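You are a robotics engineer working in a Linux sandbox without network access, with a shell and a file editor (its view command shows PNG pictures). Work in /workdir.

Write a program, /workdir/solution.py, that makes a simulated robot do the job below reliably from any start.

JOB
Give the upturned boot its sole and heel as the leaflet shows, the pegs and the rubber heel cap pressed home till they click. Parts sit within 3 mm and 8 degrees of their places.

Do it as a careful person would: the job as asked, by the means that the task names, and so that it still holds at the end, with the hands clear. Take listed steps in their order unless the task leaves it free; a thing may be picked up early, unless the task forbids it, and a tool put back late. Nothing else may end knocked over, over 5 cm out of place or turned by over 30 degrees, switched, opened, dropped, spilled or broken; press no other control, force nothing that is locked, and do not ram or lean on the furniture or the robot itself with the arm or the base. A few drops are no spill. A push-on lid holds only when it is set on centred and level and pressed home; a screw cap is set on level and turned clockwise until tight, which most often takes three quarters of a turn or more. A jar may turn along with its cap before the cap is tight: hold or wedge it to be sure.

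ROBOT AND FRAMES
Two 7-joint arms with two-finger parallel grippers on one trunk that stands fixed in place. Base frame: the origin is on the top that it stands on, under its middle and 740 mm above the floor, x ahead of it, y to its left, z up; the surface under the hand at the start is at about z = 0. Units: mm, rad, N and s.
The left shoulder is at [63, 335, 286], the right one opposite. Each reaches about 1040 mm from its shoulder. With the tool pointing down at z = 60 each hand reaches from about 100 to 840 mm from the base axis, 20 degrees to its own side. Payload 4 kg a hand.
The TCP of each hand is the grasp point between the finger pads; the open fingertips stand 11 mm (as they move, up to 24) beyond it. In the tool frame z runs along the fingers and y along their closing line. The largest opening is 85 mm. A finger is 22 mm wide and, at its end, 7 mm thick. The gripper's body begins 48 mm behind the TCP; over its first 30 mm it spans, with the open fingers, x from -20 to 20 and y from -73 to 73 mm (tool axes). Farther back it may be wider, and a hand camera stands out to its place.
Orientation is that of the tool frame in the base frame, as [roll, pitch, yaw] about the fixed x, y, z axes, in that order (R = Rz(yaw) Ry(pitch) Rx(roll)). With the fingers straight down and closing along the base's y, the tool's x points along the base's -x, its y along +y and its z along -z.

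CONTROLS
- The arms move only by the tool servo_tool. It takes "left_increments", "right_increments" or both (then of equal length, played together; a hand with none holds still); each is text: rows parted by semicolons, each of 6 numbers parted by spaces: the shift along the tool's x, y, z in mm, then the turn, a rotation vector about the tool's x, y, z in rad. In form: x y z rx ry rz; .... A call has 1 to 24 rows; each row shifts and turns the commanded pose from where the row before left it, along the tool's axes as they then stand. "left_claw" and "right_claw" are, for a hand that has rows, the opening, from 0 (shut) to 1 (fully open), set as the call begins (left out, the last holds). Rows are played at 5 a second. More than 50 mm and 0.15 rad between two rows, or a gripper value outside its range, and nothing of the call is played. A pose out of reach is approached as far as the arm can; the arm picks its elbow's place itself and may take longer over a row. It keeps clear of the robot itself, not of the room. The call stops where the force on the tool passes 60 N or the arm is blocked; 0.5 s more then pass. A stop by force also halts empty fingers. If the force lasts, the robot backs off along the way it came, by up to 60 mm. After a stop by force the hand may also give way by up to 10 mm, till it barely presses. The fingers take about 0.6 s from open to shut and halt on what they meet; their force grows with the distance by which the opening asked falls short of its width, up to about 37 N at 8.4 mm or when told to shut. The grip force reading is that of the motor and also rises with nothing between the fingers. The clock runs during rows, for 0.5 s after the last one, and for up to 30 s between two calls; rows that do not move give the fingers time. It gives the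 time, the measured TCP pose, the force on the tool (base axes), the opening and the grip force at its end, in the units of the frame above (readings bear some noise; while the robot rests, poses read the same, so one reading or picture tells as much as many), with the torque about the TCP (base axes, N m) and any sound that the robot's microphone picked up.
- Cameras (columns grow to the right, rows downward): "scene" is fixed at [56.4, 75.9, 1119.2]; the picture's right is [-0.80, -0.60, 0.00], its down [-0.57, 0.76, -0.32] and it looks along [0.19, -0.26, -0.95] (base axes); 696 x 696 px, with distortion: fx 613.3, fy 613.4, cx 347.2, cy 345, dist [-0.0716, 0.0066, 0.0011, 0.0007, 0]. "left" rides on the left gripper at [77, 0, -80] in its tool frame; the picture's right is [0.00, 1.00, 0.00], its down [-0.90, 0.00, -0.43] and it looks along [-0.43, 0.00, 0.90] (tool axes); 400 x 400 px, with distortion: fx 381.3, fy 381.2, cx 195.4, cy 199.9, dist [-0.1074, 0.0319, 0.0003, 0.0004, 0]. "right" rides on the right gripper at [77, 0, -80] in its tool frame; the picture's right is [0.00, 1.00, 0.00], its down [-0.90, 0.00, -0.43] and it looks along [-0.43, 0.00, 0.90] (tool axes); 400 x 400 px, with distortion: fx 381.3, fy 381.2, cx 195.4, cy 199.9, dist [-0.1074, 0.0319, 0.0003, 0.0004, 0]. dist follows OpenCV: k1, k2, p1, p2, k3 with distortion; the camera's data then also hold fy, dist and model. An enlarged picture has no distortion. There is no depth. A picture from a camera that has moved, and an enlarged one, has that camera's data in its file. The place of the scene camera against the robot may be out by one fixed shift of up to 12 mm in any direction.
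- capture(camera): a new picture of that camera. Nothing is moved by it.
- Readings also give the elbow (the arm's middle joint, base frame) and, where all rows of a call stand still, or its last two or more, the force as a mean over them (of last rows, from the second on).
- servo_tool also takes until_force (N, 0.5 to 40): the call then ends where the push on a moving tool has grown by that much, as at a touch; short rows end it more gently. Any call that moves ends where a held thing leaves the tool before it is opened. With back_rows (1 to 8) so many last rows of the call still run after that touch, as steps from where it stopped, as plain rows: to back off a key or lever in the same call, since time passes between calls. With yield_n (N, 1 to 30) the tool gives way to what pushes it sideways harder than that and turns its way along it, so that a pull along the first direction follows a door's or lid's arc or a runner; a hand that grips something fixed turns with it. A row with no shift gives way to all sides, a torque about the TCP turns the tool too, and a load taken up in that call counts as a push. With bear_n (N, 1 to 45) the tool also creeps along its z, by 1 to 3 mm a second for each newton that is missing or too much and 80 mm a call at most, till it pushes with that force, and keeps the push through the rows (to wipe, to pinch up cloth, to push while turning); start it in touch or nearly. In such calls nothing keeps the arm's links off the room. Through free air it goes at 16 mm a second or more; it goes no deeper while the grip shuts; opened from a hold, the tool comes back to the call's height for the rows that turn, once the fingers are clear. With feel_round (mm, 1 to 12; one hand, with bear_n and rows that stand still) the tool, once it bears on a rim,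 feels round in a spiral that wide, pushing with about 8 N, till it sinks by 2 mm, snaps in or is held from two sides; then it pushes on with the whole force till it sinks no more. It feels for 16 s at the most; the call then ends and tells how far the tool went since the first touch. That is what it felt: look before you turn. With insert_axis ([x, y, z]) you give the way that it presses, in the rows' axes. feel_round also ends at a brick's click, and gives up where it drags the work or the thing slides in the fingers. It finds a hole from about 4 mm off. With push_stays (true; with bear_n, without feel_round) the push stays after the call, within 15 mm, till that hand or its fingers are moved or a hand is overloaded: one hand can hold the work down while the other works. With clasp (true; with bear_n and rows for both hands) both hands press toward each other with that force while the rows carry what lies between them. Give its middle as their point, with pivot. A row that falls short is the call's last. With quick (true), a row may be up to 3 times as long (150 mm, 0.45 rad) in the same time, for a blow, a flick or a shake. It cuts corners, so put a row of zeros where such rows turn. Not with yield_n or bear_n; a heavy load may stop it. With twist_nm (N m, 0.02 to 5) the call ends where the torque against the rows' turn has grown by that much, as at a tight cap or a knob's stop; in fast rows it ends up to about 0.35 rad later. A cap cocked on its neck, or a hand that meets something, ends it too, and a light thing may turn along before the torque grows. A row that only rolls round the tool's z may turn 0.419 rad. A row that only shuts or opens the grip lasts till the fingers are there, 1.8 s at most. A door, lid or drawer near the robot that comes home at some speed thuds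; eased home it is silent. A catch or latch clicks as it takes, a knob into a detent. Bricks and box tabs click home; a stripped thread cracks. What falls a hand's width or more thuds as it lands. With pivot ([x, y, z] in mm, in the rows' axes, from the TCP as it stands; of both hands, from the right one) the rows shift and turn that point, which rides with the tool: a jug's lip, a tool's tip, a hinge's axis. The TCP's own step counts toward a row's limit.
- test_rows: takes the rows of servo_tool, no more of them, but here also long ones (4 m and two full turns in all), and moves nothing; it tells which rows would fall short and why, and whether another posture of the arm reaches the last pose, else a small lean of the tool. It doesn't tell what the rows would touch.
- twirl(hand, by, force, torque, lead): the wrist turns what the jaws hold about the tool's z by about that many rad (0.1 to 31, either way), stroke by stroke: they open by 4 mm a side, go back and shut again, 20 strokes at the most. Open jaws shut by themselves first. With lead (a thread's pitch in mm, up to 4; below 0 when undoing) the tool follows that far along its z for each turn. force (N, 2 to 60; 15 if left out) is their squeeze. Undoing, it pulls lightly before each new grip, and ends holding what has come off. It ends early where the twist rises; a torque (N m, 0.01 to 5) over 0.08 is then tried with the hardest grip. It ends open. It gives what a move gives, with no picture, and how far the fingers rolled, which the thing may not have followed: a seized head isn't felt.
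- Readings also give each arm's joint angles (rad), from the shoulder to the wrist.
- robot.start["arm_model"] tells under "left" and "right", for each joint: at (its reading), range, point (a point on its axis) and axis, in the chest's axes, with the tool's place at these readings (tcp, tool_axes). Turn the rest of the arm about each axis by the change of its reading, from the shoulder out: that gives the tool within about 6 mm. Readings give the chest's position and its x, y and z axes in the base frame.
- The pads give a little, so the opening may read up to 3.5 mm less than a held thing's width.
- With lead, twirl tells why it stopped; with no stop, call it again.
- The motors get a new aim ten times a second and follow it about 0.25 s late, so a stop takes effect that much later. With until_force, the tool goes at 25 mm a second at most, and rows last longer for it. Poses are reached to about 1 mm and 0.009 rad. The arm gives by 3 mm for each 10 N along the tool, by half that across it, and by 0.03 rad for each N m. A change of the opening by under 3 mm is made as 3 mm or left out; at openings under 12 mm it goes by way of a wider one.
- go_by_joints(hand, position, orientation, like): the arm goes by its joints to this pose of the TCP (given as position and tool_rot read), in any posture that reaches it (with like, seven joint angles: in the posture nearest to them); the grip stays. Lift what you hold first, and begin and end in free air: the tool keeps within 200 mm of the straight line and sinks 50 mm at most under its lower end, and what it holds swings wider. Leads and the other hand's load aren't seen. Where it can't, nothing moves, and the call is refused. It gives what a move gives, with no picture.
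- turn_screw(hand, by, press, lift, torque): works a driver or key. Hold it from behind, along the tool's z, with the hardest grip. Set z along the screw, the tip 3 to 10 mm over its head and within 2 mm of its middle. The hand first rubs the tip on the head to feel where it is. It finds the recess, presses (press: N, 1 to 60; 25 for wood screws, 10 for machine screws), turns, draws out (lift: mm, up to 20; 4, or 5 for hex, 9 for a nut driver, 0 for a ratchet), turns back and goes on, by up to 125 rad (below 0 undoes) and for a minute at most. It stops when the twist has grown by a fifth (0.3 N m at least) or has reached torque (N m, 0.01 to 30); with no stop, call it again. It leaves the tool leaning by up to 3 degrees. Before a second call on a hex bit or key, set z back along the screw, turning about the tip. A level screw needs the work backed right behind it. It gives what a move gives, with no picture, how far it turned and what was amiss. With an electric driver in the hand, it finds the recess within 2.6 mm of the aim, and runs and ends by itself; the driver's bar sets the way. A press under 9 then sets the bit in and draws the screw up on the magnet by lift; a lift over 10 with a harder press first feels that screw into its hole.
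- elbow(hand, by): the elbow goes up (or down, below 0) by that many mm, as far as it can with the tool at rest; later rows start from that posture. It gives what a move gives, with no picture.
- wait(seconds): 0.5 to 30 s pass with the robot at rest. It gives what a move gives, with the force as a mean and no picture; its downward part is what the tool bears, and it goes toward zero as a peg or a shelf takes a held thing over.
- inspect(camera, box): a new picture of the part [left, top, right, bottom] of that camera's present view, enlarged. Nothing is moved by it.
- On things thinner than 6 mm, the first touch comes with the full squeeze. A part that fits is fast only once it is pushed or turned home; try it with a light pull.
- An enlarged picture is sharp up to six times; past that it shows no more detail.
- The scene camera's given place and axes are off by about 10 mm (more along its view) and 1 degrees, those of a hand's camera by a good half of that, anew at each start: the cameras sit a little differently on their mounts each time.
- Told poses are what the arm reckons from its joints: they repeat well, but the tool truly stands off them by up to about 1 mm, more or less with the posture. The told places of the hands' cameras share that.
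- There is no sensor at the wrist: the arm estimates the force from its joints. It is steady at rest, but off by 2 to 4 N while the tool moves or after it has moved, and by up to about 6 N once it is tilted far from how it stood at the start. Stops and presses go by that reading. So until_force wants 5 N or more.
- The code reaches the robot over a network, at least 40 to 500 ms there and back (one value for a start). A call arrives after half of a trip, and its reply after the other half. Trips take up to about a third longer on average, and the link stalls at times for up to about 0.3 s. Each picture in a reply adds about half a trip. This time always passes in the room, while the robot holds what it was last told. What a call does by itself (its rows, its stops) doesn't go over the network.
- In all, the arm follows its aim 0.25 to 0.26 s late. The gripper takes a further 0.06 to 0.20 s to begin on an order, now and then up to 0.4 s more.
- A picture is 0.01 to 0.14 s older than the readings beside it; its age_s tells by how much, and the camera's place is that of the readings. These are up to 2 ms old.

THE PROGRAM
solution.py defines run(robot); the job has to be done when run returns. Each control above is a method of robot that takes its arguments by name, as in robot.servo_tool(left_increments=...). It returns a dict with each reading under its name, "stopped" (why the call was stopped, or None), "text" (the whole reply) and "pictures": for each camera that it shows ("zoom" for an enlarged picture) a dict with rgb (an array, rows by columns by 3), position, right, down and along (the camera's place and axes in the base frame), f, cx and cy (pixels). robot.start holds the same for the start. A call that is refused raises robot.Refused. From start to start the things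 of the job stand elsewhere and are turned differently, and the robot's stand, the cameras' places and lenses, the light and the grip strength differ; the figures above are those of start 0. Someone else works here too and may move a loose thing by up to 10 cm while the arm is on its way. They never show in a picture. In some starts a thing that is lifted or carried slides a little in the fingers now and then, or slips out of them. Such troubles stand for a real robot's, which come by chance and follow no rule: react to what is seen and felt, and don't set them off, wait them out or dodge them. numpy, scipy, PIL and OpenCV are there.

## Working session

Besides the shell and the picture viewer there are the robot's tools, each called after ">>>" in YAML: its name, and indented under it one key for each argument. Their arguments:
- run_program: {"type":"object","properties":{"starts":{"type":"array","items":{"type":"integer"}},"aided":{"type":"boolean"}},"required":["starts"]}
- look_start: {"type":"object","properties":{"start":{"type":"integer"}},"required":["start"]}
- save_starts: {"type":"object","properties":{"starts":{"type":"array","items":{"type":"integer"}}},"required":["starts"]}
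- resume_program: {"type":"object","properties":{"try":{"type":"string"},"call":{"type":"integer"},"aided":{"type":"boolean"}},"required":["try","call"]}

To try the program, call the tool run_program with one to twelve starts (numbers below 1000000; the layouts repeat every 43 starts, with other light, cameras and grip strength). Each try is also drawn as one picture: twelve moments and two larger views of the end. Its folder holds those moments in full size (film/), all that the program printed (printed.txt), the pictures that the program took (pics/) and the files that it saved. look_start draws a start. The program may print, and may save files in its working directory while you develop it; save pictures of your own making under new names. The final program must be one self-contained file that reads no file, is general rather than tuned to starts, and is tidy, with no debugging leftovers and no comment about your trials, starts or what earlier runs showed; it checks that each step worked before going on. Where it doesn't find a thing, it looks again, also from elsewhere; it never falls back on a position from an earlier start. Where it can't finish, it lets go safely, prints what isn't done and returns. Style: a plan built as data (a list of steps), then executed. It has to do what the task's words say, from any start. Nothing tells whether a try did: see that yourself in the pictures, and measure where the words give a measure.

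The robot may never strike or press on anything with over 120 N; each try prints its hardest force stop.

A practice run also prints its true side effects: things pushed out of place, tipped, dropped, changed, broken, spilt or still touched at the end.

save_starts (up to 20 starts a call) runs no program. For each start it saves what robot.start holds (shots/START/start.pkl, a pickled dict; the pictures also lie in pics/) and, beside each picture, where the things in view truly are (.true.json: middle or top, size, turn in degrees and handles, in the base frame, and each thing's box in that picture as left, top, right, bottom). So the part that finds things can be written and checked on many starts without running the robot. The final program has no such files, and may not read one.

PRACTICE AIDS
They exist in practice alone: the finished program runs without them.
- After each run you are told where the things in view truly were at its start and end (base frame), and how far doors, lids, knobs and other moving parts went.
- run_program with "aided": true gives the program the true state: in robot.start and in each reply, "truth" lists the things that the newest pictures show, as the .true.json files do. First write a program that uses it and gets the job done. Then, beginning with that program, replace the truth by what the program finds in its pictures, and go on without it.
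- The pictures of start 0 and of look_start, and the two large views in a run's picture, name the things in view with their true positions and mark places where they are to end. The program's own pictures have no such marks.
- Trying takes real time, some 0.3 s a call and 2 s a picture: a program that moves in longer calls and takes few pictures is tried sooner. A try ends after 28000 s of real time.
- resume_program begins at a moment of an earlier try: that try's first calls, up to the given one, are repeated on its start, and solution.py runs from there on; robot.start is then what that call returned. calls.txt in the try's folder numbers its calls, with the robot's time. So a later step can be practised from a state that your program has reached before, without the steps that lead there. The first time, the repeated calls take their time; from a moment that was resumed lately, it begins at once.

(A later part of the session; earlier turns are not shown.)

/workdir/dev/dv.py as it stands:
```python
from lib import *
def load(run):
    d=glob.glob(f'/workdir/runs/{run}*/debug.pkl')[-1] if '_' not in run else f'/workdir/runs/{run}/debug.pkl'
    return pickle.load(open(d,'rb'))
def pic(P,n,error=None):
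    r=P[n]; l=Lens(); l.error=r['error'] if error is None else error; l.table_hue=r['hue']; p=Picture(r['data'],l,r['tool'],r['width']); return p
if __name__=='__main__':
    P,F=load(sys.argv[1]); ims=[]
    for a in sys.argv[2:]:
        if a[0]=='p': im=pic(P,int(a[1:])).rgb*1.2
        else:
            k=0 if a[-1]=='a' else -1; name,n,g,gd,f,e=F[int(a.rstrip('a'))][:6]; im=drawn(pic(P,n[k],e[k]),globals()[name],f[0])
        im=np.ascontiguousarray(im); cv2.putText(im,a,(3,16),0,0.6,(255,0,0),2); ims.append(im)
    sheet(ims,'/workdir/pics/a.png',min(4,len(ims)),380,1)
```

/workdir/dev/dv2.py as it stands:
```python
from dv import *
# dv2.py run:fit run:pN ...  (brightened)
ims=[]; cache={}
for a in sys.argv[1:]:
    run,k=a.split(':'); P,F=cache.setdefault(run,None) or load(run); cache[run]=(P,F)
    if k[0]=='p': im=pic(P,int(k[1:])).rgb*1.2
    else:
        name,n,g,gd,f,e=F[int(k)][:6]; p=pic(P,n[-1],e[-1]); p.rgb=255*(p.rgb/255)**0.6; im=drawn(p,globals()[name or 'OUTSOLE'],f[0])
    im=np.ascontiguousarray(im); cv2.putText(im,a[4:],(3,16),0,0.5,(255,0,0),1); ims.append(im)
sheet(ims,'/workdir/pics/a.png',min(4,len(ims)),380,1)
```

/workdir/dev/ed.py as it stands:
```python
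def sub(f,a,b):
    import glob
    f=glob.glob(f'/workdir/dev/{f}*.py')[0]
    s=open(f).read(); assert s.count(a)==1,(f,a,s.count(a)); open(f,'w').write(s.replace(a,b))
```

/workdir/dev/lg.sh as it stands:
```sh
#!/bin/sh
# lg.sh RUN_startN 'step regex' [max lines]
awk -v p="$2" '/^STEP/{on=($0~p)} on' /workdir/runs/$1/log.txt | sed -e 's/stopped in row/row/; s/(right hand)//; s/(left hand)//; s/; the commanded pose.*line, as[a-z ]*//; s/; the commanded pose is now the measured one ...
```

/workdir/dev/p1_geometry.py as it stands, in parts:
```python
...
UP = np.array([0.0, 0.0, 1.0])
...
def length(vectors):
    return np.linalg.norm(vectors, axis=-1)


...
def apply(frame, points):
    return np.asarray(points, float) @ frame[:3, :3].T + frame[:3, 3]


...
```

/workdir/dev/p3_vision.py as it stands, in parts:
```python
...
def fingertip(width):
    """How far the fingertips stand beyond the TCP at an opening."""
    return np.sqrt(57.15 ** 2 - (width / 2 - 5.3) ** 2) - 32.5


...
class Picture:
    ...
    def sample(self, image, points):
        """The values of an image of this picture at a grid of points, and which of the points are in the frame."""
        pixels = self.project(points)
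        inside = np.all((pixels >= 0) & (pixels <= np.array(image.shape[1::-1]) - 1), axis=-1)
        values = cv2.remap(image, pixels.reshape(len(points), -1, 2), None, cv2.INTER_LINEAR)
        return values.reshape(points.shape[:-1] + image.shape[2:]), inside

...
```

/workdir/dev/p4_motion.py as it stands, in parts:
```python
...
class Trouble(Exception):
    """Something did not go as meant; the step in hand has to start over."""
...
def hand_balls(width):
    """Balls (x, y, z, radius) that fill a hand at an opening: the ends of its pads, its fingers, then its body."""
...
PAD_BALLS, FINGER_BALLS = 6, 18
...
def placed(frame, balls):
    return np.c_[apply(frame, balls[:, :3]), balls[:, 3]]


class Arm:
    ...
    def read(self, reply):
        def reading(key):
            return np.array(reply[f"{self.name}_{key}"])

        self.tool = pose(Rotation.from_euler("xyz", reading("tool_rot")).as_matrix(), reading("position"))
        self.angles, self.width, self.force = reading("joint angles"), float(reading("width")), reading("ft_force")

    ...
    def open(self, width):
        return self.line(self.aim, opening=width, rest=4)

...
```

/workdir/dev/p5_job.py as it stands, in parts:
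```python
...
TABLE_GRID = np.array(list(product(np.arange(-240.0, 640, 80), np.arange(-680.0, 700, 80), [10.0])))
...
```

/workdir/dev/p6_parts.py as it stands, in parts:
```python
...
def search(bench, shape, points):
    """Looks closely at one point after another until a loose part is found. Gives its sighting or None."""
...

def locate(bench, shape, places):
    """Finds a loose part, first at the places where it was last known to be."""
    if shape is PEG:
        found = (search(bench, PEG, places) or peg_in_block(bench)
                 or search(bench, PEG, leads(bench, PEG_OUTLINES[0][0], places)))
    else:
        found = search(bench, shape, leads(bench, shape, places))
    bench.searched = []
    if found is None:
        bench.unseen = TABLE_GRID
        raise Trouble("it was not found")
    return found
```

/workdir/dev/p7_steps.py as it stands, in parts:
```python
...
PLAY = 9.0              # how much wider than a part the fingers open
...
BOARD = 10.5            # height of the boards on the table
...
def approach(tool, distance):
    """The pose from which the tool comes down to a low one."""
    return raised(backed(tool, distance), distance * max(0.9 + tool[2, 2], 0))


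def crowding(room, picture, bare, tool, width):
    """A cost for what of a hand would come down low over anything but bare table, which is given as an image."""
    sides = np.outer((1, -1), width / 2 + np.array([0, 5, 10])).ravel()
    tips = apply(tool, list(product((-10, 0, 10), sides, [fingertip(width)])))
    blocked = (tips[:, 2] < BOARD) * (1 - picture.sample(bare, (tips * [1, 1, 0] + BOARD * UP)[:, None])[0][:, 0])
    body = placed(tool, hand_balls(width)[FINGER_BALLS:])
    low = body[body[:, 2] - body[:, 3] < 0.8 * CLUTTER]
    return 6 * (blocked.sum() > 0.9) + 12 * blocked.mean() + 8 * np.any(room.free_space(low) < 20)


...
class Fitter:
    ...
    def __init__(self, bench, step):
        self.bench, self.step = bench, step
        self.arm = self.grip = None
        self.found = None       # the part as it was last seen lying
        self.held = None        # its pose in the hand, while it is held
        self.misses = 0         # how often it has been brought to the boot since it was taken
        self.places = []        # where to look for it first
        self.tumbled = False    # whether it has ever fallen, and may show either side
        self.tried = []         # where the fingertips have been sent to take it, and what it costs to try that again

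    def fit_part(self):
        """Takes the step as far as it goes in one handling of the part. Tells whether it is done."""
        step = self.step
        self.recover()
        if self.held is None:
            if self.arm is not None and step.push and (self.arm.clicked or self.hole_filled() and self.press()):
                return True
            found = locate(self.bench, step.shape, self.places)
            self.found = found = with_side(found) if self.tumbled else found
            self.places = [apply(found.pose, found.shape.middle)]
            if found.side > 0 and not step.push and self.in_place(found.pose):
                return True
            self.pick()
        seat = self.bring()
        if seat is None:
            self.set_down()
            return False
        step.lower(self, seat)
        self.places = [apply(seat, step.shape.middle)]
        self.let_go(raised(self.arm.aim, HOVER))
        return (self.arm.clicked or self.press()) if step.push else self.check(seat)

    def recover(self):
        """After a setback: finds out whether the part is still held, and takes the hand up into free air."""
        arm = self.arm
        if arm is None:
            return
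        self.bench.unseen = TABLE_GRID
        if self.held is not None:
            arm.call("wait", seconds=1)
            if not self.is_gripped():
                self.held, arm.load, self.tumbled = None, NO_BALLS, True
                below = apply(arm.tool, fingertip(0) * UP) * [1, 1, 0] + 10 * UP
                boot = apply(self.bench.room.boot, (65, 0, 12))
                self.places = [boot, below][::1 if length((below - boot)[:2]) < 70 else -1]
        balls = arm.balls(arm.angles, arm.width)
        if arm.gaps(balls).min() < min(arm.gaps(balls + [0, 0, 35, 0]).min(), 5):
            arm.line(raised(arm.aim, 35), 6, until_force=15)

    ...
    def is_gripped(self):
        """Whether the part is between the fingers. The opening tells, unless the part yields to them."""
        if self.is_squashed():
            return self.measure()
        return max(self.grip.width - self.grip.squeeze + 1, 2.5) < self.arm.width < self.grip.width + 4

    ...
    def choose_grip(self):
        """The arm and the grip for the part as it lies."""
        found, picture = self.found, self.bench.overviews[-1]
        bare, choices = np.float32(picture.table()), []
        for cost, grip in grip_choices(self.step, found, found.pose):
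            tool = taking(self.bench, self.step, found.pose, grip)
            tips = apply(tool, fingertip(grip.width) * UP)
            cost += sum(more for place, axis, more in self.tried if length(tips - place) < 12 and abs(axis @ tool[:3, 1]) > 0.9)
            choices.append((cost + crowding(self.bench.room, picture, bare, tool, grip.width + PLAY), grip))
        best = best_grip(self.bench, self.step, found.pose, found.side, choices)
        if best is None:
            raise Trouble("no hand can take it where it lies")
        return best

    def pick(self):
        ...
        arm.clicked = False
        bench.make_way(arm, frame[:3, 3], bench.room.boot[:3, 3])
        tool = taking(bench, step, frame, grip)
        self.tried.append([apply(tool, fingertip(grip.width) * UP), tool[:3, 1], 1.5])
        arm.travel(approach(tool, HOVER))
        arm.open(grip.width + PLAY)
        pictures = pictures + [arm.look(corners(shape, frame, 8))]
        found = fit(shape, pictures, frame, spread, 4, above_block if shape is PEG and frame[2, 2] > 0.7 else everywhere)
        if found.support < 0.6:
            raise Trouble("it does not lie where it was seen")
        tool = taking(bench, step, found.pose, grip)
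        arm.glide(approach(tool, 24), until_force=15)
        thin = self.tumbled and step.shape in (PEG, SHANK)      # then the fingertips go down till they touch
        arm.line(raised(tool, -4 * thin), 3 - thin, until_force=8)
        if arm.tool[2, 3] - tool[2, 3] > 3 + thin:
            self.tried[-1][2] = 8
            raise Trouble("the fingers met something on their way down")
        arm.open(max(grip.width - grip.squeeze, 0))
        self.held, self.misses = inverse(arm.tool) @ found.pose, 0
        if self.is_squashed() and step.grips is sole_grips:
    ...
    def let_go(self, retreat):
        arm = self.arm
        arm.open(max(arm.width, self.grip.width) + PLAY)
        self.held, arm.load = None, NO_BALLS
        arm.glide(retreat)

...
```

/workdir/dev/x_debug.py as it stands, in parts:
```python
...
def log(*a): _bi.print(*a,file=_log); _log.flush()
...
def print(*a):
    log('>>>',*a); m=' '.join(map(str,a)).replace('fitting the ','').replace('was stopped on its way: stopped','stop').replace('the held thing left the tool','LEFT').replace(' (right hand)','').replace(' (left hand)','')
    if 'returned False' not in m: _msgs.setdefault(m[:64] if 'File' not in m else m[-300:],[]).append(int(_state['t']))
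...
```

View /workdir/pics/a.png

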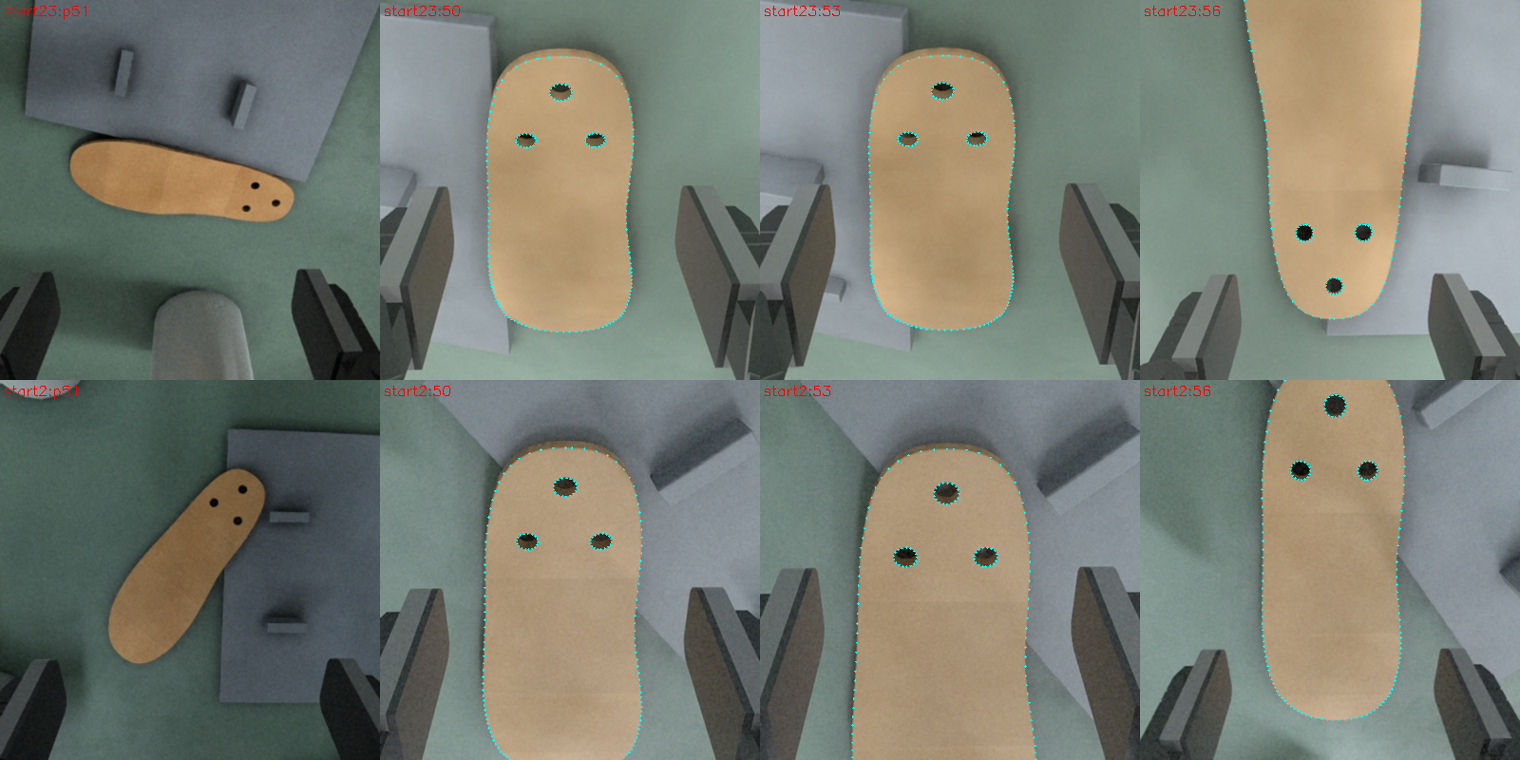

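```bash
cd /workdir/dev && cat > /tmp/e1.py <<'EOF'
from ed import *
sub('p7','''    sides = np.outer((1, -1), width / 2 + np.array([0, 5, 10])).ravel()
    tips = apply(tool, list(product((-10, 0, 10), sides, [fingertip(width)])))
    blocked = (tips[:, 2] < BOARD) * (1 - picture.sample(bare, (tips * [1, 1, 0] + BOARD * UP)[:, None])[0][:, 0])
    body = placed(tool, hand_balls(width)[FINGER_BALLS:])
''','''    sides = np.outer((1, -1), (width + PLAY) / 2 + np.array([0, 5, 10])).ravel()
    tips = apply(tool, list(product((-10, 0, 10), sides, [fingertip(width)])))
    blocked = (tips[:, 2] < BOARD + 1) * (1 - picture.sample(bare, (tips * [1, 1, 0] + BOARD * UP)[:, None])[0][:, 0])
    body = placed(tool, hand_balls(width + PLAY)[FINGER_BALLS:])
''')
sub('p7','''            cost += sum(more for place, axis, more in self.tried if length(tips - place) < 12 and abs(axis @ tool[:3, 1]) > 0.9)
            choices.append((cost + crowding(self.bench.room, picture, bare, tool, grip.width + PLAY), grip))
''','''            cost += sum(more for place, axis, more in self.tried
                        if length(tips - place) < 6 + found.shape.size / 7 and abs(axis @ tool[:3, 1]) > 0.9)
            choices.append((cost + crowding(self.bench.room, picture, bare, tool, grip.width), grip))
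''')
sub('p7','''        if not self.is_gripped():
            self.let_go(approach(arm.aim, 24))
''','''        if not self.is_gripped():
            self.tried[-1][2] = 5
            self.let_go(approach(arm.aim, 24))
''')
sub('p7','''        if found.support < 0.6:
            raise Trouble("it does not lie where it was seen")
''','''        if found.support < 0.6:
            self.mistakes.append(self.places[0])
            raise Trouble("it does not lie where it was seen")
''')
sub('p7','''        self.tumbled = False ''','''        self.mistakes = []      # where it was seen, but not at a closer look
        self.tumbled = False ''')
sub('p7','''locate(self.bench, step.shape, self.places)''','''locate(self.bench, step.shape, self.places, self.mistakes)''')
sub('p6','''def locate(bench, shape, places):
    """Finds a loose part, first at the places where it was last known to be."""
''','''def locate(bench, shape, places, mistakes):
    """Finds a loose part, first at the places where it was last known to be, but not where it was mistaken twice."""
    bench.searched = [(shape, place) for place in mistakes if np.sum(length(mistakes - place) < 45) > 1]
''')
sub('p6','''    bench.searched = []
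    if found is None:
        bench.unseen = TABLE_GRID
''','''    if found is None:
        mistakes.clear()
        bench.unseen = TABLE_GRID
''')
EOF
PYTHONPATH=. python3 /tmp/e1.py; cd ..; dev/lg.sh 059_start30 'outsole' 400 | grep -vE 'travel.*w8[45]|opening.: 85' | cut -c1-150 | sed -n '1,75p'
```

```text
STEP rubber outsole call 197
 r travel t432 #199 [ 250.8 -520.8 330. ] err [ 0.33 -0.21 0.4 0.09 -0.11 0.03] w59.7/0 F[-2. 1. -1.] 
 fit63 OUTSOLE p[61] (500.76 259.40 0.46 | -0.53 -1.88 -172.97) sup 0.80 moved [-1.13 1.67 2.46 -0.52 -1.88 1.02]
 fit64 OUTSOLE p[61] (360.69 249.41 26.70 | -19.81 28.34 2.36) sup 0.51 moved [ 14.86 5.12 -13.8 -18.49 28.65 1.36]
 fit65 OUTSOLE p[61] (499.50 257.11 -21.52 | 13.75 -17.26 -172.90) sup 0.75 moved [-5.57 0.95 2.57 14.07 0.06 1.05]
 fit66 OUTSOLE p[61] (348.09 243.59 -22.00 | -22.79 0.52 4.15) sup 0.61 moved [ -1.17 3.38 -25.27 -22.88 17.84 1.71]
 fit67 OUTSOLE p[61] (500.72 259.41 0.73 | -0.69 -1.70 -172.97) sup 0.80 moved [ -1.74 1.69 2.08 -0.83 -18.9 0.91]
 fit68 OUTSOLE p[61] (365.69 246.63 74.50 | -30.05 38.74 2.08) sup 0.51 moved [ 6.16 3.74 23.04 -27.84 21.93 2.24]
 fit69 None p[61] (499.53 259.71 4.92 | -2.37 -6.47 -171.83) sup 0.54 moved [ 0.25 1.1 -0.5 -2.25 -6.51 2.03]
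 fit70 None p[61] (354.21 246.17 29.30 | -23.08 16.32 7.85) sup 0.56 moved [ 8.76 3.56 -6.88 -23.19 15.73 5.1 ]
 fit71 None p[61] (499.61 259.73 4.60 | -2.10 -6.79 -171.85) sup 0.53 moved [ 0.01 1.08 -0.39 -1.64 10.36 2.3 ]
 fit72 None p[61] (350.18 250.88 11.06 | -28.00 10.63 5.51) sup 0.54 moved [ 1.81 5.4 -18.72 -27.47 27.38 6.31]
 fit73 None p[61] (501.11 259.83 2.80 | -9.12 4.83 -173.52) sup 0.61 moved [ 3.88 -1.47 -17.79 -9.18 -12.37 -0.52]
 fit74 None p[61] (349.93 244.89 45.40 | -74.84 19.17 8.54) sup 0.57 moved [ 1.42 2.75 8.18 -75.62 0.11 3.36]
 fit75 OUTSOLE p[62] (500.78 259.45 0.31 | -0.13 -1.64 -172.88) sup 0.85 moved [ 0.02 0. -0.47 0.41 0.23 0.09]
 grip left (14.00 0.02 19.64 | 180.00 0.00 180.00) pitch 0 cost 0.0 side 1 cpu 0.2
 l line t442 #204 [488.7 257.8 66.5] err [-0.17 0.25 0.19 -0.16 -0.02 0.13] w59.3/0 F[ 1. -1. 1.] {'opening': 59.0} 
 fit76 OUTSOLE p[62, 63] (500.87 259.32 -0.27 | 1.29 -1.62 -172.73) sup 0.82 moved [-0.09 0.07 -0.59 1.42 0.02 0.15]
 l line t444 #206 [488.1 258.7 46. ] err [-0.01 0.16 -0.21 0.16 0.13 -0.23] w59.3/0 F[ 0. -1. 2.] u15 
 l line t447 #207 [487.5 258. 22. ] err [ 0.04 -0.17 0.29 0.16 0.13 -0.23] w59.3/0 F[ 1. -1. 1.] u8 
 l line t448 #208 [487.5 258. 22. ] err [ 0.04 -0.17 0.09 0.16 0.13 -0.23] w51.1/32 F[ 0. -1. 2.] {'opening': 30.0} 
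 l line t450 #209 [487.5 258. 67. ] err [-0.03 0.33 -0.09 -0.02 -0.09 -0.24] w51.1/32 F[ 0. -1. -1.] 
 fit77 OUTSOLE p[64] (499.77 258.85 46.31 | 1.20 2.94 -172.72) sup 0.87 moved [ 1.72 -0.3 -5.28 -0.26 4.79 -0.1 ]
 l travel t458 #212 [316.3 214.9 210.7] err [ 0.49 1. -0.21 0.02 0.07 0.35] w30.4/0 F[ 1. -2. -0.] stopped : the held thing left the tool 
>>> fitting the rubber outsole: the left arm was stopped on its way: stopped : the held thing left the tool
 fit78 None p[65] (317.29 226.22 189.84 | 0.06 0.79 -90.74) sup 0.37 moved [ 0.57 -0.74 -0.67 0.05 0.72 -0.43]
 fit79 None p[65] (317.28 229.49 199.43 | -0.42 20.12 -92.75) sup 0.38 moved [ -3.79 -3.43 -18.02 0. 20.05 -2.34]
 fit80 None p[65] (317.81 221.12 213.33 | -0.14 17.69 -90.32) sup 0.36 moved [ 5.23 0.42 -0.76 -0.15 17.62 0.01]
 l travel t463 #215 [298.8 154.4 336.1] err [-0.31 0.13 -0.03 -0.3 0.11 -0.06] w30.4/0 F[ 1. -2. 0.] 
 fit81 OUTSOLE p[67] (227.16 217.60 11.27 | -5.34 4.53 43.04) sup 0.56 moved [11.82 0.43 6.27 -5.38 4.48 1.25]
 fit82 OUTSOLE p[67] (336.22 318.23 -7.95 | 14.04 -1.62 -139.62) sup 0.66 moved [-1.12 -3.25 -4.45 14.02 -1.81 -1.41]
 fit83 OUTSOLE p[67] (214.92 214.79 -32.28 | -0.63 -16.19 40.62) sup 0.49 moved [-8.51 2.4 -6.97 -1.03 1.01 -1.31]
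 fit84 OUTSOLE p[67] (308.87 315.21 -46.62 | -4.45 -19.55 -136.30) sup 0.49 moved [ 6.91 -11.29 -22.4 -3.91 -2.42 1.52]
 fit85 OUTSOLE p[67] (223.45 216.41 21.49 | -7.16 5.78 39.67) sup 0.44 moved [ 3.71 -2.32 16.5 -6.67 -11.25 -3. ]
 fit86 OUTSOLE p[67] (337.00 317.38 26.53 | -9.27 17.50 -138.10) sup 0.56 moved [-1.92 4.62 2.83 -9.25 0.32 -0.07]
 fit87 None p[67] (230.32 216.00 13.06 | -1.11 -0.42 47.54) sup 0.88 moved [10.85 2. 1.23 -1.09 -0.47 5.53]
 fit88 None p[67] (362.47 324.49 42.85 | 6.55 5.28 -139.25) sup 0.51 moved [-23.57 10.48 23.06 6.6 5.2 -1.55]
 fit89 None p[67] (210.82 212.90 -8.57 | 2.07 -11.21 41.95) sup 0.57 moved [-7.82 5.13 -3.34 2.06 5.97 -0.15]
 fit90 None p[67] (339.37 317.78 -6.73 | 12.58 -15.11 -139.69) sup 0.53 moved [-2.84 -0.29 2.5 12.11 1.89 -1.85]
 fit91 None p[67] (208.24 209.05 18.27 | -1.55 11.72 45.53) sup 0.40 moved [ -8.61 8.68 -13.35 -2.43 -5.52 3.35]
 fit92 None p[67] (344.52 310.65 42.89 | 4.58 16.98 -147.70) sup 0.58 moved [-7.65 -2.28 5.31 7.43 -0.58 -9.26]
 fit93 None p[68] (230.43 216.21 13.07 | -1.23 -0.59 47.39) sup 0.81 moved [ 0.23 -0.15 0.25 -0.12 -0.17 -0.15]
 grip right (5.86 -0.30 22.62 | 180.00 -20.00 0.00) pitch 20 cost 1.5 side -1 cpu 1.3
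 route right 5 cpu 0.6
 r travel t490 #226 [222.7 209.4 77.9] err [-0.32 0.29 0.28 -0.04 -0.02 0.16] w59.7/0 F[ 0. 2. -1.] 
 r line t491 #227 [222.7 209.4 77.9] err [-0.22 0.36 0.21 -0.04 -0.02 0.16] w56.8/0 F[ 0. 2. -1.] {'opening': 56.1} 
 fit94 None p[68, 69] (235.78 216.56 15.41 | -1.98 -1.28 46.95) sup 0.79 moved [ 3.92 -4.41 3.17 -0.76 -0.68 -0.46]
 r line t493 #229 [232.6 215. 60.5] err [ 0.05 0.58 -0.07 0.23 0.06 -0.2 ] w56.4/0 F[-1. 0. -0.] u15 
 r line t496 #230 [239.1 220.8 38.2] err [-0.31 0.43 0.38 0.18 0.05 -0.09] w56.4/0 F[-2. 0. -1.] u8 
 r line t498 #231 [239.1 220.8 38.2] err [-0.31 0.08 -0.17 0.23 0.06 -0.2 ] w27.6/1 F[-3. 0. 0.] {'opening': 27.1} 
 r line t500 #232 [239.1 220.8 38.2] err [-0.34 0.08 -0.08 0.23 0.06 -0.2 ] w56.8/0 F[-2. 0. -0.] {'opening': 56.1} 
 r line t501 #233 [232.6 215. 60.5] err [-0.94 0.4 -0.24 0.23 0.06 -0.2 ] w56.8/0 F[ 2. 1. -1.] 
>>> fitting the rubber outsole: it yields, and has to be taken by its middle
 r line t503 #234 [232.6 215. 95.5] err [ 0.1 0.16 -0.17 0.18 0.05 -0.09] w56.8/0 F[-0. 2. -0.] u15 
 r travel t506 #235 [129.8 -69.1 330. ] err [-0.03 -0.49 0. -0.09 0.11 0.29] w56.8/0 F[-0. 4. -1.] 
 fit95 OUTSOLE p[70] (229.04 228.71 13.73 | 1.63 -1.85 33.98) sup 0.70 moved [ 0.14 -0.78 16.23 1.6 -1.88 -1.99]
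 fit96 OUTSOLE p[70] (343.80 311.67 91.57 | -26.09 33.60 -145.31) sup 0.60 moved [ 9.07 2.8 44.37 -24.95 33.3 6.4 ]
 fit97 OUTSOLE p[70] (230.80 236.85 -18.20 | -8.06 -10.52 30.87) sup 0.54 moved [ 1.94 2.66 -4.97 -9.28 7.01 -4.51]
 fit98 OUTSOLE p[70] (353.21 315.86 -32.52 | -27.39 -16.05 -148.03) sup 0.63 moved [ -2.68 1.62 -12.39 -28.54 2.04 -3.52]
 fit99 OUTSOLE p[70] (226.95 227.28 9.58 | 4.58 9.01 35.36) sup 0.70 moved [-0.18 0.6 -3.26 4.72 -8.2 -0.3 ]
 fit100 OUTSOLE p[70] (348.36 313.19 73.24 | 4.29 31.77 -144.35) sup 0.50 moved [-2.76 -0.35 30.17 4.42 14.57 -0.86]
 fit101 None p[70] (229.53 228.64 14.29 | 0.04 -2.21 35.59) sup 0.85 moved [ 0.96 -0.09 3.45 0.04 -2.21 -0.41]
 fit102 None p[70] (347.84 314.60 70.77 | -26.51 21.20 -140.65) sup 0.63 moved [ 5.69 1.3 28.84 -26.82 20.05 8.16]
 fit103 None p[70] (229.52 228.62 14.21 | 0.02 -2.27 35.59) sup 0.85 moved [ 1.92 -0.08 3.01 -0.05 14.92 -0.41]
 fit104 None p[70] (354.75 316.38 -7.41 | -18.74 -4.32 -142.72) sup 0.63 moved [ 0.41 1.67 -15.79 -18.42 12.55 3.36]
 fit105 None p[70] (229.55 228.65 14.41 | 0.10 -2.13 35.58) sup 0.85 moved [ -0.07 -0.09 3.6 0.15 -19.32 -0.4 ]
 fit106 None p[70] (345.64 312.64 83.31 | -16.77 31.21 -144.33) sup 0.49 moved [ -6.53 -2.75 28.17 -16.55 13.97 1.75]
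 fit107 None p[71] (229.69 228.51 14.09 | -0.99 -2.38 35.69) sup 0.88 moved [ 0.06 -0.09 0.05 -1.03 -0.17 0.1 ]
 grip left (164.00 -1.95 14.10 | 180.00 -37.24 180.00) pitch 45 cost 8.7 side -1 cpu 0.2
 r travel t517 #239 [ 250.8 -139. 330. ] err [0.47 0.21 0.3 0.09 0.29 0.08] w56.8/0 F[-2. 3. -2.] 
 l line t535 #242 [383.8 337.9 75.5] err [-0.08 -0.1 -0.16 -0.12 -0.2 -0.11] w59.3/0 F[-1. -1. -1.] {'opening': 59.4} 
 fit108 None p[71, 72] (229.03 228.17 14.44 | 1.01 -2.18 35.51) sup 0.87 moved [-0.72 -0.05 0.07 2. 0.2 -0.18]
 l line t537 #244 [374.7 329. 56.3] err [-0.09 0.38 0.47 0.14 -0.05 -0.03] w59.3/0 F[-0. -1. -0.] u15 
 l line t539 #245 [363.3 321.3 34.7] err [ 0.5 0.2 0.26 0.14 -0.05 -0.03] w59.3/0 F[-0. -0. 0.] u8 
 l line t542 #246 [363.3 321.3 34.7] err [ 0.82 -1.48 -4.44 0.14 0.07 -0.03] w0.0/22 F[ 0. -2. 8.] {'opening': 0.0} 
```

```bash
cd /workdir && cat > /tmp/h3.py <<'EOF'
import re,glob,sys
for f in sorted(glob.glob('/workdir/runs/0[45]?_*/log.txt')):
    L=open(f).read().split('\n'); step=None; out=[]; g=None
    for i,l in enumerate(L):
        if l.startswith('STEP'): step=l[5:].split(' call')[0]
        if step=='rubber outsole':
            if l.startswith('  grip'): g=re.search(r'\((\S+)',l)[1]+' p'+re.search(r'pitch (\S+)',l)[1]+' s'+(re.search(r'side (\S+)',l) or '  ')[1]
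            if g and 'opening' in l and '8.0' in L[i-1]:
                m=re.search(r' w(\S+) .*opening.: ([\d.]+)',l); out.append('x%s ask %s got %s'%(g,m[2],m[1])); g=None
    if out: print(f.split('/')[-2],' | '.join(out))
EOF
python3 /tmp/h3.py
```

```text
041_start13 x112.00 p0 s1 ask 44.8 got 45.6 | x78.81 p0 s1 ask 41.0 got 40.5 | x38.87 p-10 s1 ask 33.7 got 35.4 | x78.81 p0 s1 ask 41.0 got 41.5 | x78.81 p0 s1 ask 41.0 got 41.1 | x67.48 p-10 s1 ask 38.4 got 40.1
041_start18 x13.34 p-10 s1 ask 30.0 got 33.1 | x68.71 p0 s1 ask 38.4 got 38.9 | x55.49 p-10 s1 ask 28.6 got 32.0
041_start20 x14.00 p0 s1 ask 30.0 got 33.1 | x78.81 p0 s1 ask 41.0 got 43.5
041_start24 x78.81 p0 s1 ask 41.0 got 42.9 | x78.81 p0 s1 ask 41.0 got 41.7 | x78.81 p0 s1 ask 41.0 got 42.9
041_start26 x112.00 p0 s1 ask 44.8 got 44.9 | x112.00 p0 s1 ask 44.8 got 45.1 | x76.55 p20 s1 ask 41.0 got 40.8 | x112.00 p0 s1 ask 44.8 got 45.1 | x112.00 p0 s1 ask 44.8 got 44.9 | x112.00 p0 s1 ask 44.8 got 44.4 | x78.93 p-32 s1 ask 41.0 got 42.5
041_start27 x24.00 p0 s1 ask 32.2 got 34.3 | x78.81 p0 s1 ask 41.0 got 42.9
041_start36 x13.34 p-10 s1 ask 30.0 got 32.0 | x78.81 p0 s1 ask 41.0 got 41.2 | x78.81 p0 s1 ask 41.0 got 41.2 | x91.14 p10 s1 ask 43.1 got 43.2 | x56.60 p0 s1 ask 28.6 got 32.0 | x78.81 p0 s1 ask 41.0 got 43.2
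041_start5 x14.00 p0 s1 ask 30.0 got 33.2 | x103.86 p0 s1 ask 37.7 got 41.3 | x78.81 p0 s1 ask 41.0 got 61.6 | x90.15 p0 s1 ask 43.1 got 63.3
041_start7 x112.00 p0 s1 ask 44.8 got 46.8 | x90.15 p0 s1 ask 43.1 got 45.2
043_start5 x78.81 p0 s1 ask 41.0 got 43.8
050_start26 x112.00 p0 s1 ask 44.8 got 44.9/5 | x103.86 p0 s1 ask 37.7 got 39.6/10
059_start12 x22.82 p-20 s1 ask 32.2 got 51.1/26
059_start16 x14.00 p0 s1 ask 30.0 got 32.3/8 | x78.81 p0 s1 ask 41.0 got 43.2/6 | x14.00 p0 s1 ask 30.0 got 50.9/37
059_start19 x78.81 p0 s1 ask 41.0 got 43.2/5
059_start2 x14.00 p0 s1 ask 30.0 got 32.5/8 | x56.60 p0 s1 ask 28.6 got 32.0/15
059_start21 x111.89 p-32 s1 ask 44.8 got 45.6/4 | x105.08 p-10 s1 ask 37.7 got 40.5/10
059_start23 x14.00 p0 s1 ask 30.0 got 31.9/10 | x78.81 p0 s1 ask 41.0 got 42.4/6
059_start28 x14.66 p-10 s1 ask 30.0 got 33.6/7 | x78.81 p0 s1 ask 41.0 got 44.0/6
059_start29 x13.34 p-10 s1 ask 30.0 got 32.8/6 | x90.15 p0 s1 ask 43.1 got 45.2/5
059_start30 x14.00 p0 s1 ask 30.0 got 51.1/32 | x5.86 p20 s-1 ask 27.1 got 27.6/1 | x164.00 p45 s-1 ask 0.0 got 0.0/22 | x169.92 p60 s-1 ask 0.0 got 0.0/22 | x169.92 p60 s-1 ask 0.0 got 0.0/26 | x169.92 p60 s-1 ask 0.0 got 0.0/24
059_start4 x112.00 p0 s1 ask 44.8 got 46.1/5 | x88.83 p-10 s1 ask 43.1 got 43.2/5
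059_start9 x25.66 p-32 s1 ask 32.2 got 34.1/6 | x78.93 p-32 s1 ask 41.0 got 41.3/5
```

```bash
cd /workdir/dev && python3 dv2.py 059_start30:p66 059_start30:p67 059_start30:p68 059_start30:p69 059_start30:p71 059_start30:p72 059_start30:p73 059_start30:p74
```

```text
(no output)
```

View /workdir/pics/a.png

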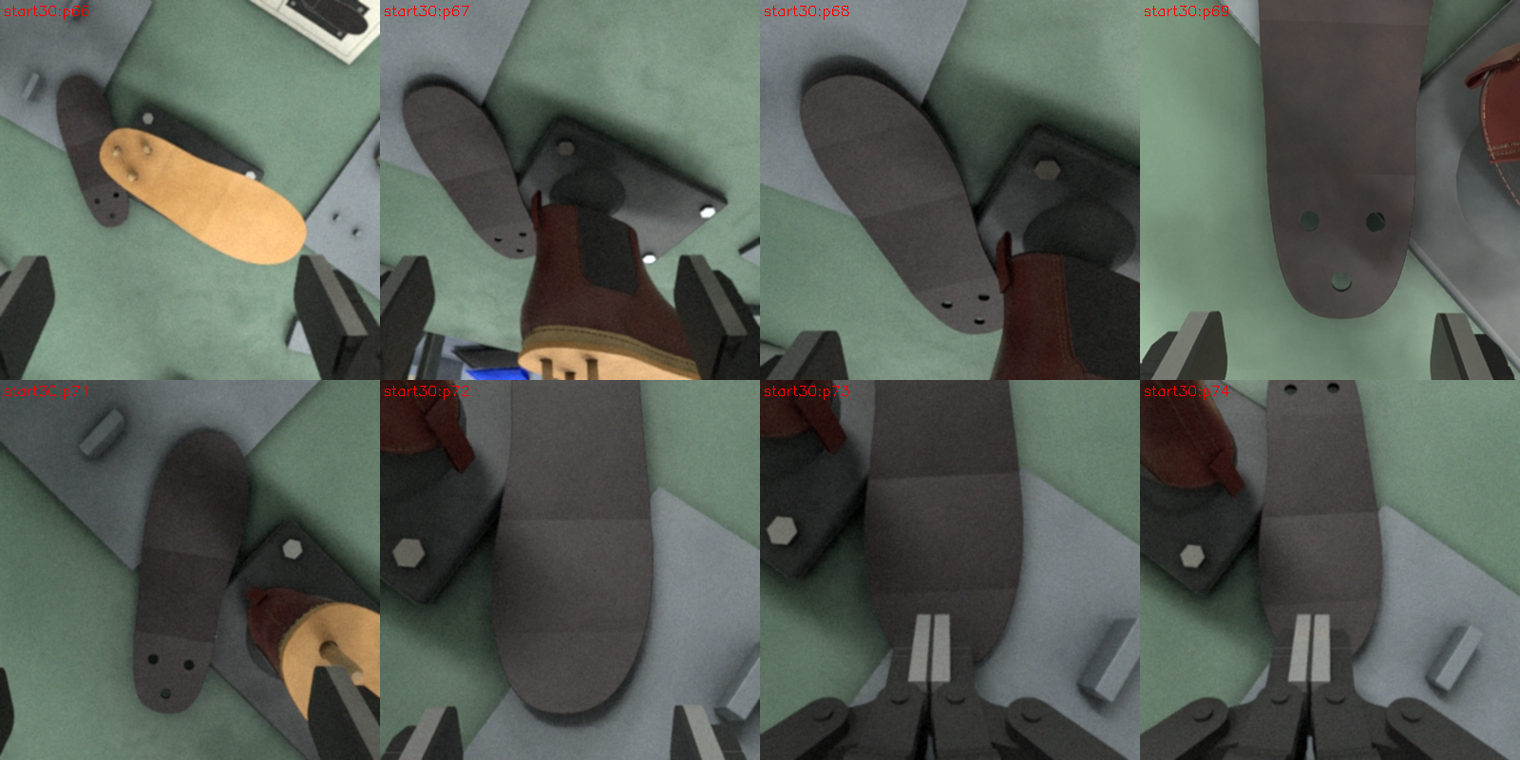

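```bash
cd /workdir; dev/lg.sh 059_start30 'outsole' 400 | sed -n '85,400p' | grep -E 'grip|>>>|u8|opening.: 0|fit.*, |sup 0.[89]' | cut -c1-150 | head -40; cat > /tmp/h4.py <<'EOF'
import re,glob,collections
emp=collections.Counter(); sq=collections.Counter()
for f in sorted(glob.glob('/workdir/runs/05[09]_*/log.txt')):
    ask=85; step=''
    for l in open(f):
        if l.startswith('STEP'): step=l
        m=re.search(r' w([\d.]+)/(-?\d+)',l)
        if not m: continue
        w,F=float(m[1]),int(m[2])
        if 'outsole' in step and 28<w<50: sq[F]+=1
        elif w>80 or 13<w<16: emp[F]+=1
print(sorted(emp.items())); print(sorted(sq.items()))
EOF
python3 /tmp/h4.py
```

```text
>>> rubber outsole: set_down
>>> rubber outsole: attempt returned False
 fit121 None p[76] (226.41 218.80 14.94 | -1.99 -2.80 39.50) sup 0.87 moved [ 1.71 -0.08 4.44 -2.05 -2.76 -2.55]
 fit123 None p[76] (226.40 218.80 14.91 | -1.96 -2.84 39.50) sup 0.87 moved [ 2.94 -0.08 3.75 -2.39 14.39 -2.23]
 fit125 None p[76] (226.42 218.81 15.01 | -2.00 -2.75 39.50) sup 0.89 moved [ 0.34 -0.09 4.75 -1.66 -19.89 -2.85]
 fit127 None p[77] (226.32 218.81 14.96 | -1.42 -2.20 39.37) sup 0.90 moved [-0.1 -0.06 -0.83 0.57 0.61 -0.11]
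 grip left (169.92 -1.95 12.27 | 180.00 -52.24 180.00) pitch 60 cost 8.7 side -1 cpu 0.1
 fit128 None p[77, 78] (225.96 218.35 15.68 | -0.98 -2.00 39.34) sup 0.88 moved [-0.55 -0.18 0.45 0.44 0.2 -0.03]
 l line t611 #270 [358.1 324.4 33.9] err [-0.29 -0. 0.56 0.36 -0.05 0.03] w59.3/0 F[ 0. -1. -1.] u8 
 l line t613 #271 [358.1 324.4 33.9] err [-0.29 0.11 -0.07 0.36 -0.05 0.03] w0.0/22 F[ 1. -0. -1.] {'opening': 0.0} 
 fit131 None p[79] (249.68 231.70 -98.36 | -3.48 -58.87 43.39) sup 0.96 moved [-11.3 -0.95 -47.26 -0.15 -56.95 1.43]
 fit133 None p[80] (250.28 232.61 -54.54 | -4.50 -58.44 44.08) sup 0.81 moved [-0.52 0.23 -2.44 -0.39 0.4 0.5 ]
 fit134 None p[80] (252.13 235.60 -52.50 | -6.42 -58.73 44.89) sup 0.84 moved [ 3. 1.75 -3.78 -1.62 0.07 0.89]
>>> rubber outsole: set_down
>>> rubber outsole: attempt returned False
 fit141 None p[82] (211.89 201.24 7.13 | -16.65 -10.12 44.18) sup 0.91 moved [ -0.24 0.26 7.03 -16.42 -10.37 0.69]
 fit142 None p[83] (210.82 200.33 4.02 | -14.42 -10.24 43.88) sup 0.91 moved [-1.93 0.55 -2.66 2.18 -0.03 -0.32]
 grip left (169.92 -1.95 12.27 | 180.00 -52.24 180.00) pitch 60 cost 8.7 side -1 cpu 0.2
 fit143 None p[83, 84] (210.39 199.92 4.69 | -14.02 -9.43 43.85) sup 0.87 moved [-0.51 0.06 -0.36 0.39 0.79 0.17]
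 l line t674 #292 [329.1 315.4 44.7] err [ 0.08 -0.53 0.16 0.28 0.04 -0.06] w59.3/0 F[ 1. -1. -1.] u8 
 l line t676 #293 [329.1 315.4 44.7] err [-0.03 -0.4 -0.12 0.28 -0.01 -0.04] w0.0/26 F[ 1. -1. -1.] {'opening': 0.0} 
>>> rubber outsole: set_down
>>> rubber outsole: attempt returned False
 fit156 None p[88] (200.72 197.21 4.78 | -18.48 -9.95 40.13) sup 0.96 moved [ -2.7 0.63 4.49 -18.6 -9.57 -3.45]
 fit157 None p[89] (200.74 197.25 5.08 | -18.52 -9.53 40.19) sup 0.97 moved [ 0.08 0.18 -0.25 -0.03 0.38 0.19]
 grip left (169.92 -1.95 12.27 | 180.00 -52.24 180.00) pitch 60 cost 8.7 side -1 cpu 0.1
 fit158 None p[89, 90] (200.61 196.90 6.17 | -17.73 -8.71 40.11) sup 0.88 moved [-0.18 -0.23 -0.11 0.78 0.8 0.18]
 l line t764 #323 [326.4 305.4 44. ] err [ 0.22 0.02 -0.32 0.01 -0.03 -0.24] w60.0/0 F[ 2. -0. -1.] u8 
 l line t766 #324 [326.4 305.4 44. ] err [ 0.03 -0.4 -0.61 0.01 -0.03 -0.24] w0.0/24 F[ 2. -0. -1.] {'opening': 0.0} 
>>> rubber outsole: set_down
>>> rubber outsole: attempt returned False
 fit171 None p[93] (177.30 196.76 4.35 | -16.08 -8.46 34.86) sup 0.96 moved [ -2.93 -1.78 3.95 -16.13 -8.25 -2.32]
 fit172 None p[94] (177.25 196.77 4.03 | -16.10 -8.49 34.87) sup 0.95 moved [-0.08 0.13 -0.24 -0.02 -0.03 0.01]
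 grip left (32.00 0.81 17.95 | 180.00 -53.88 0.00) pitch 60 cost 4.4 side -1 cpu 0.1
>>> fitting the rubber outsole: the left arm has no free way
>>> Not done: rubber outsole, brown heel lift, cream heel lift, red heel lift, rubber heel cap.
[(0, 998)]
[(0, 2), (4, 11), (5, 24), (6, 5), (7, 3), (8, 4), (9, 4), (10, 3), (14, 4), (15, 1)]
```

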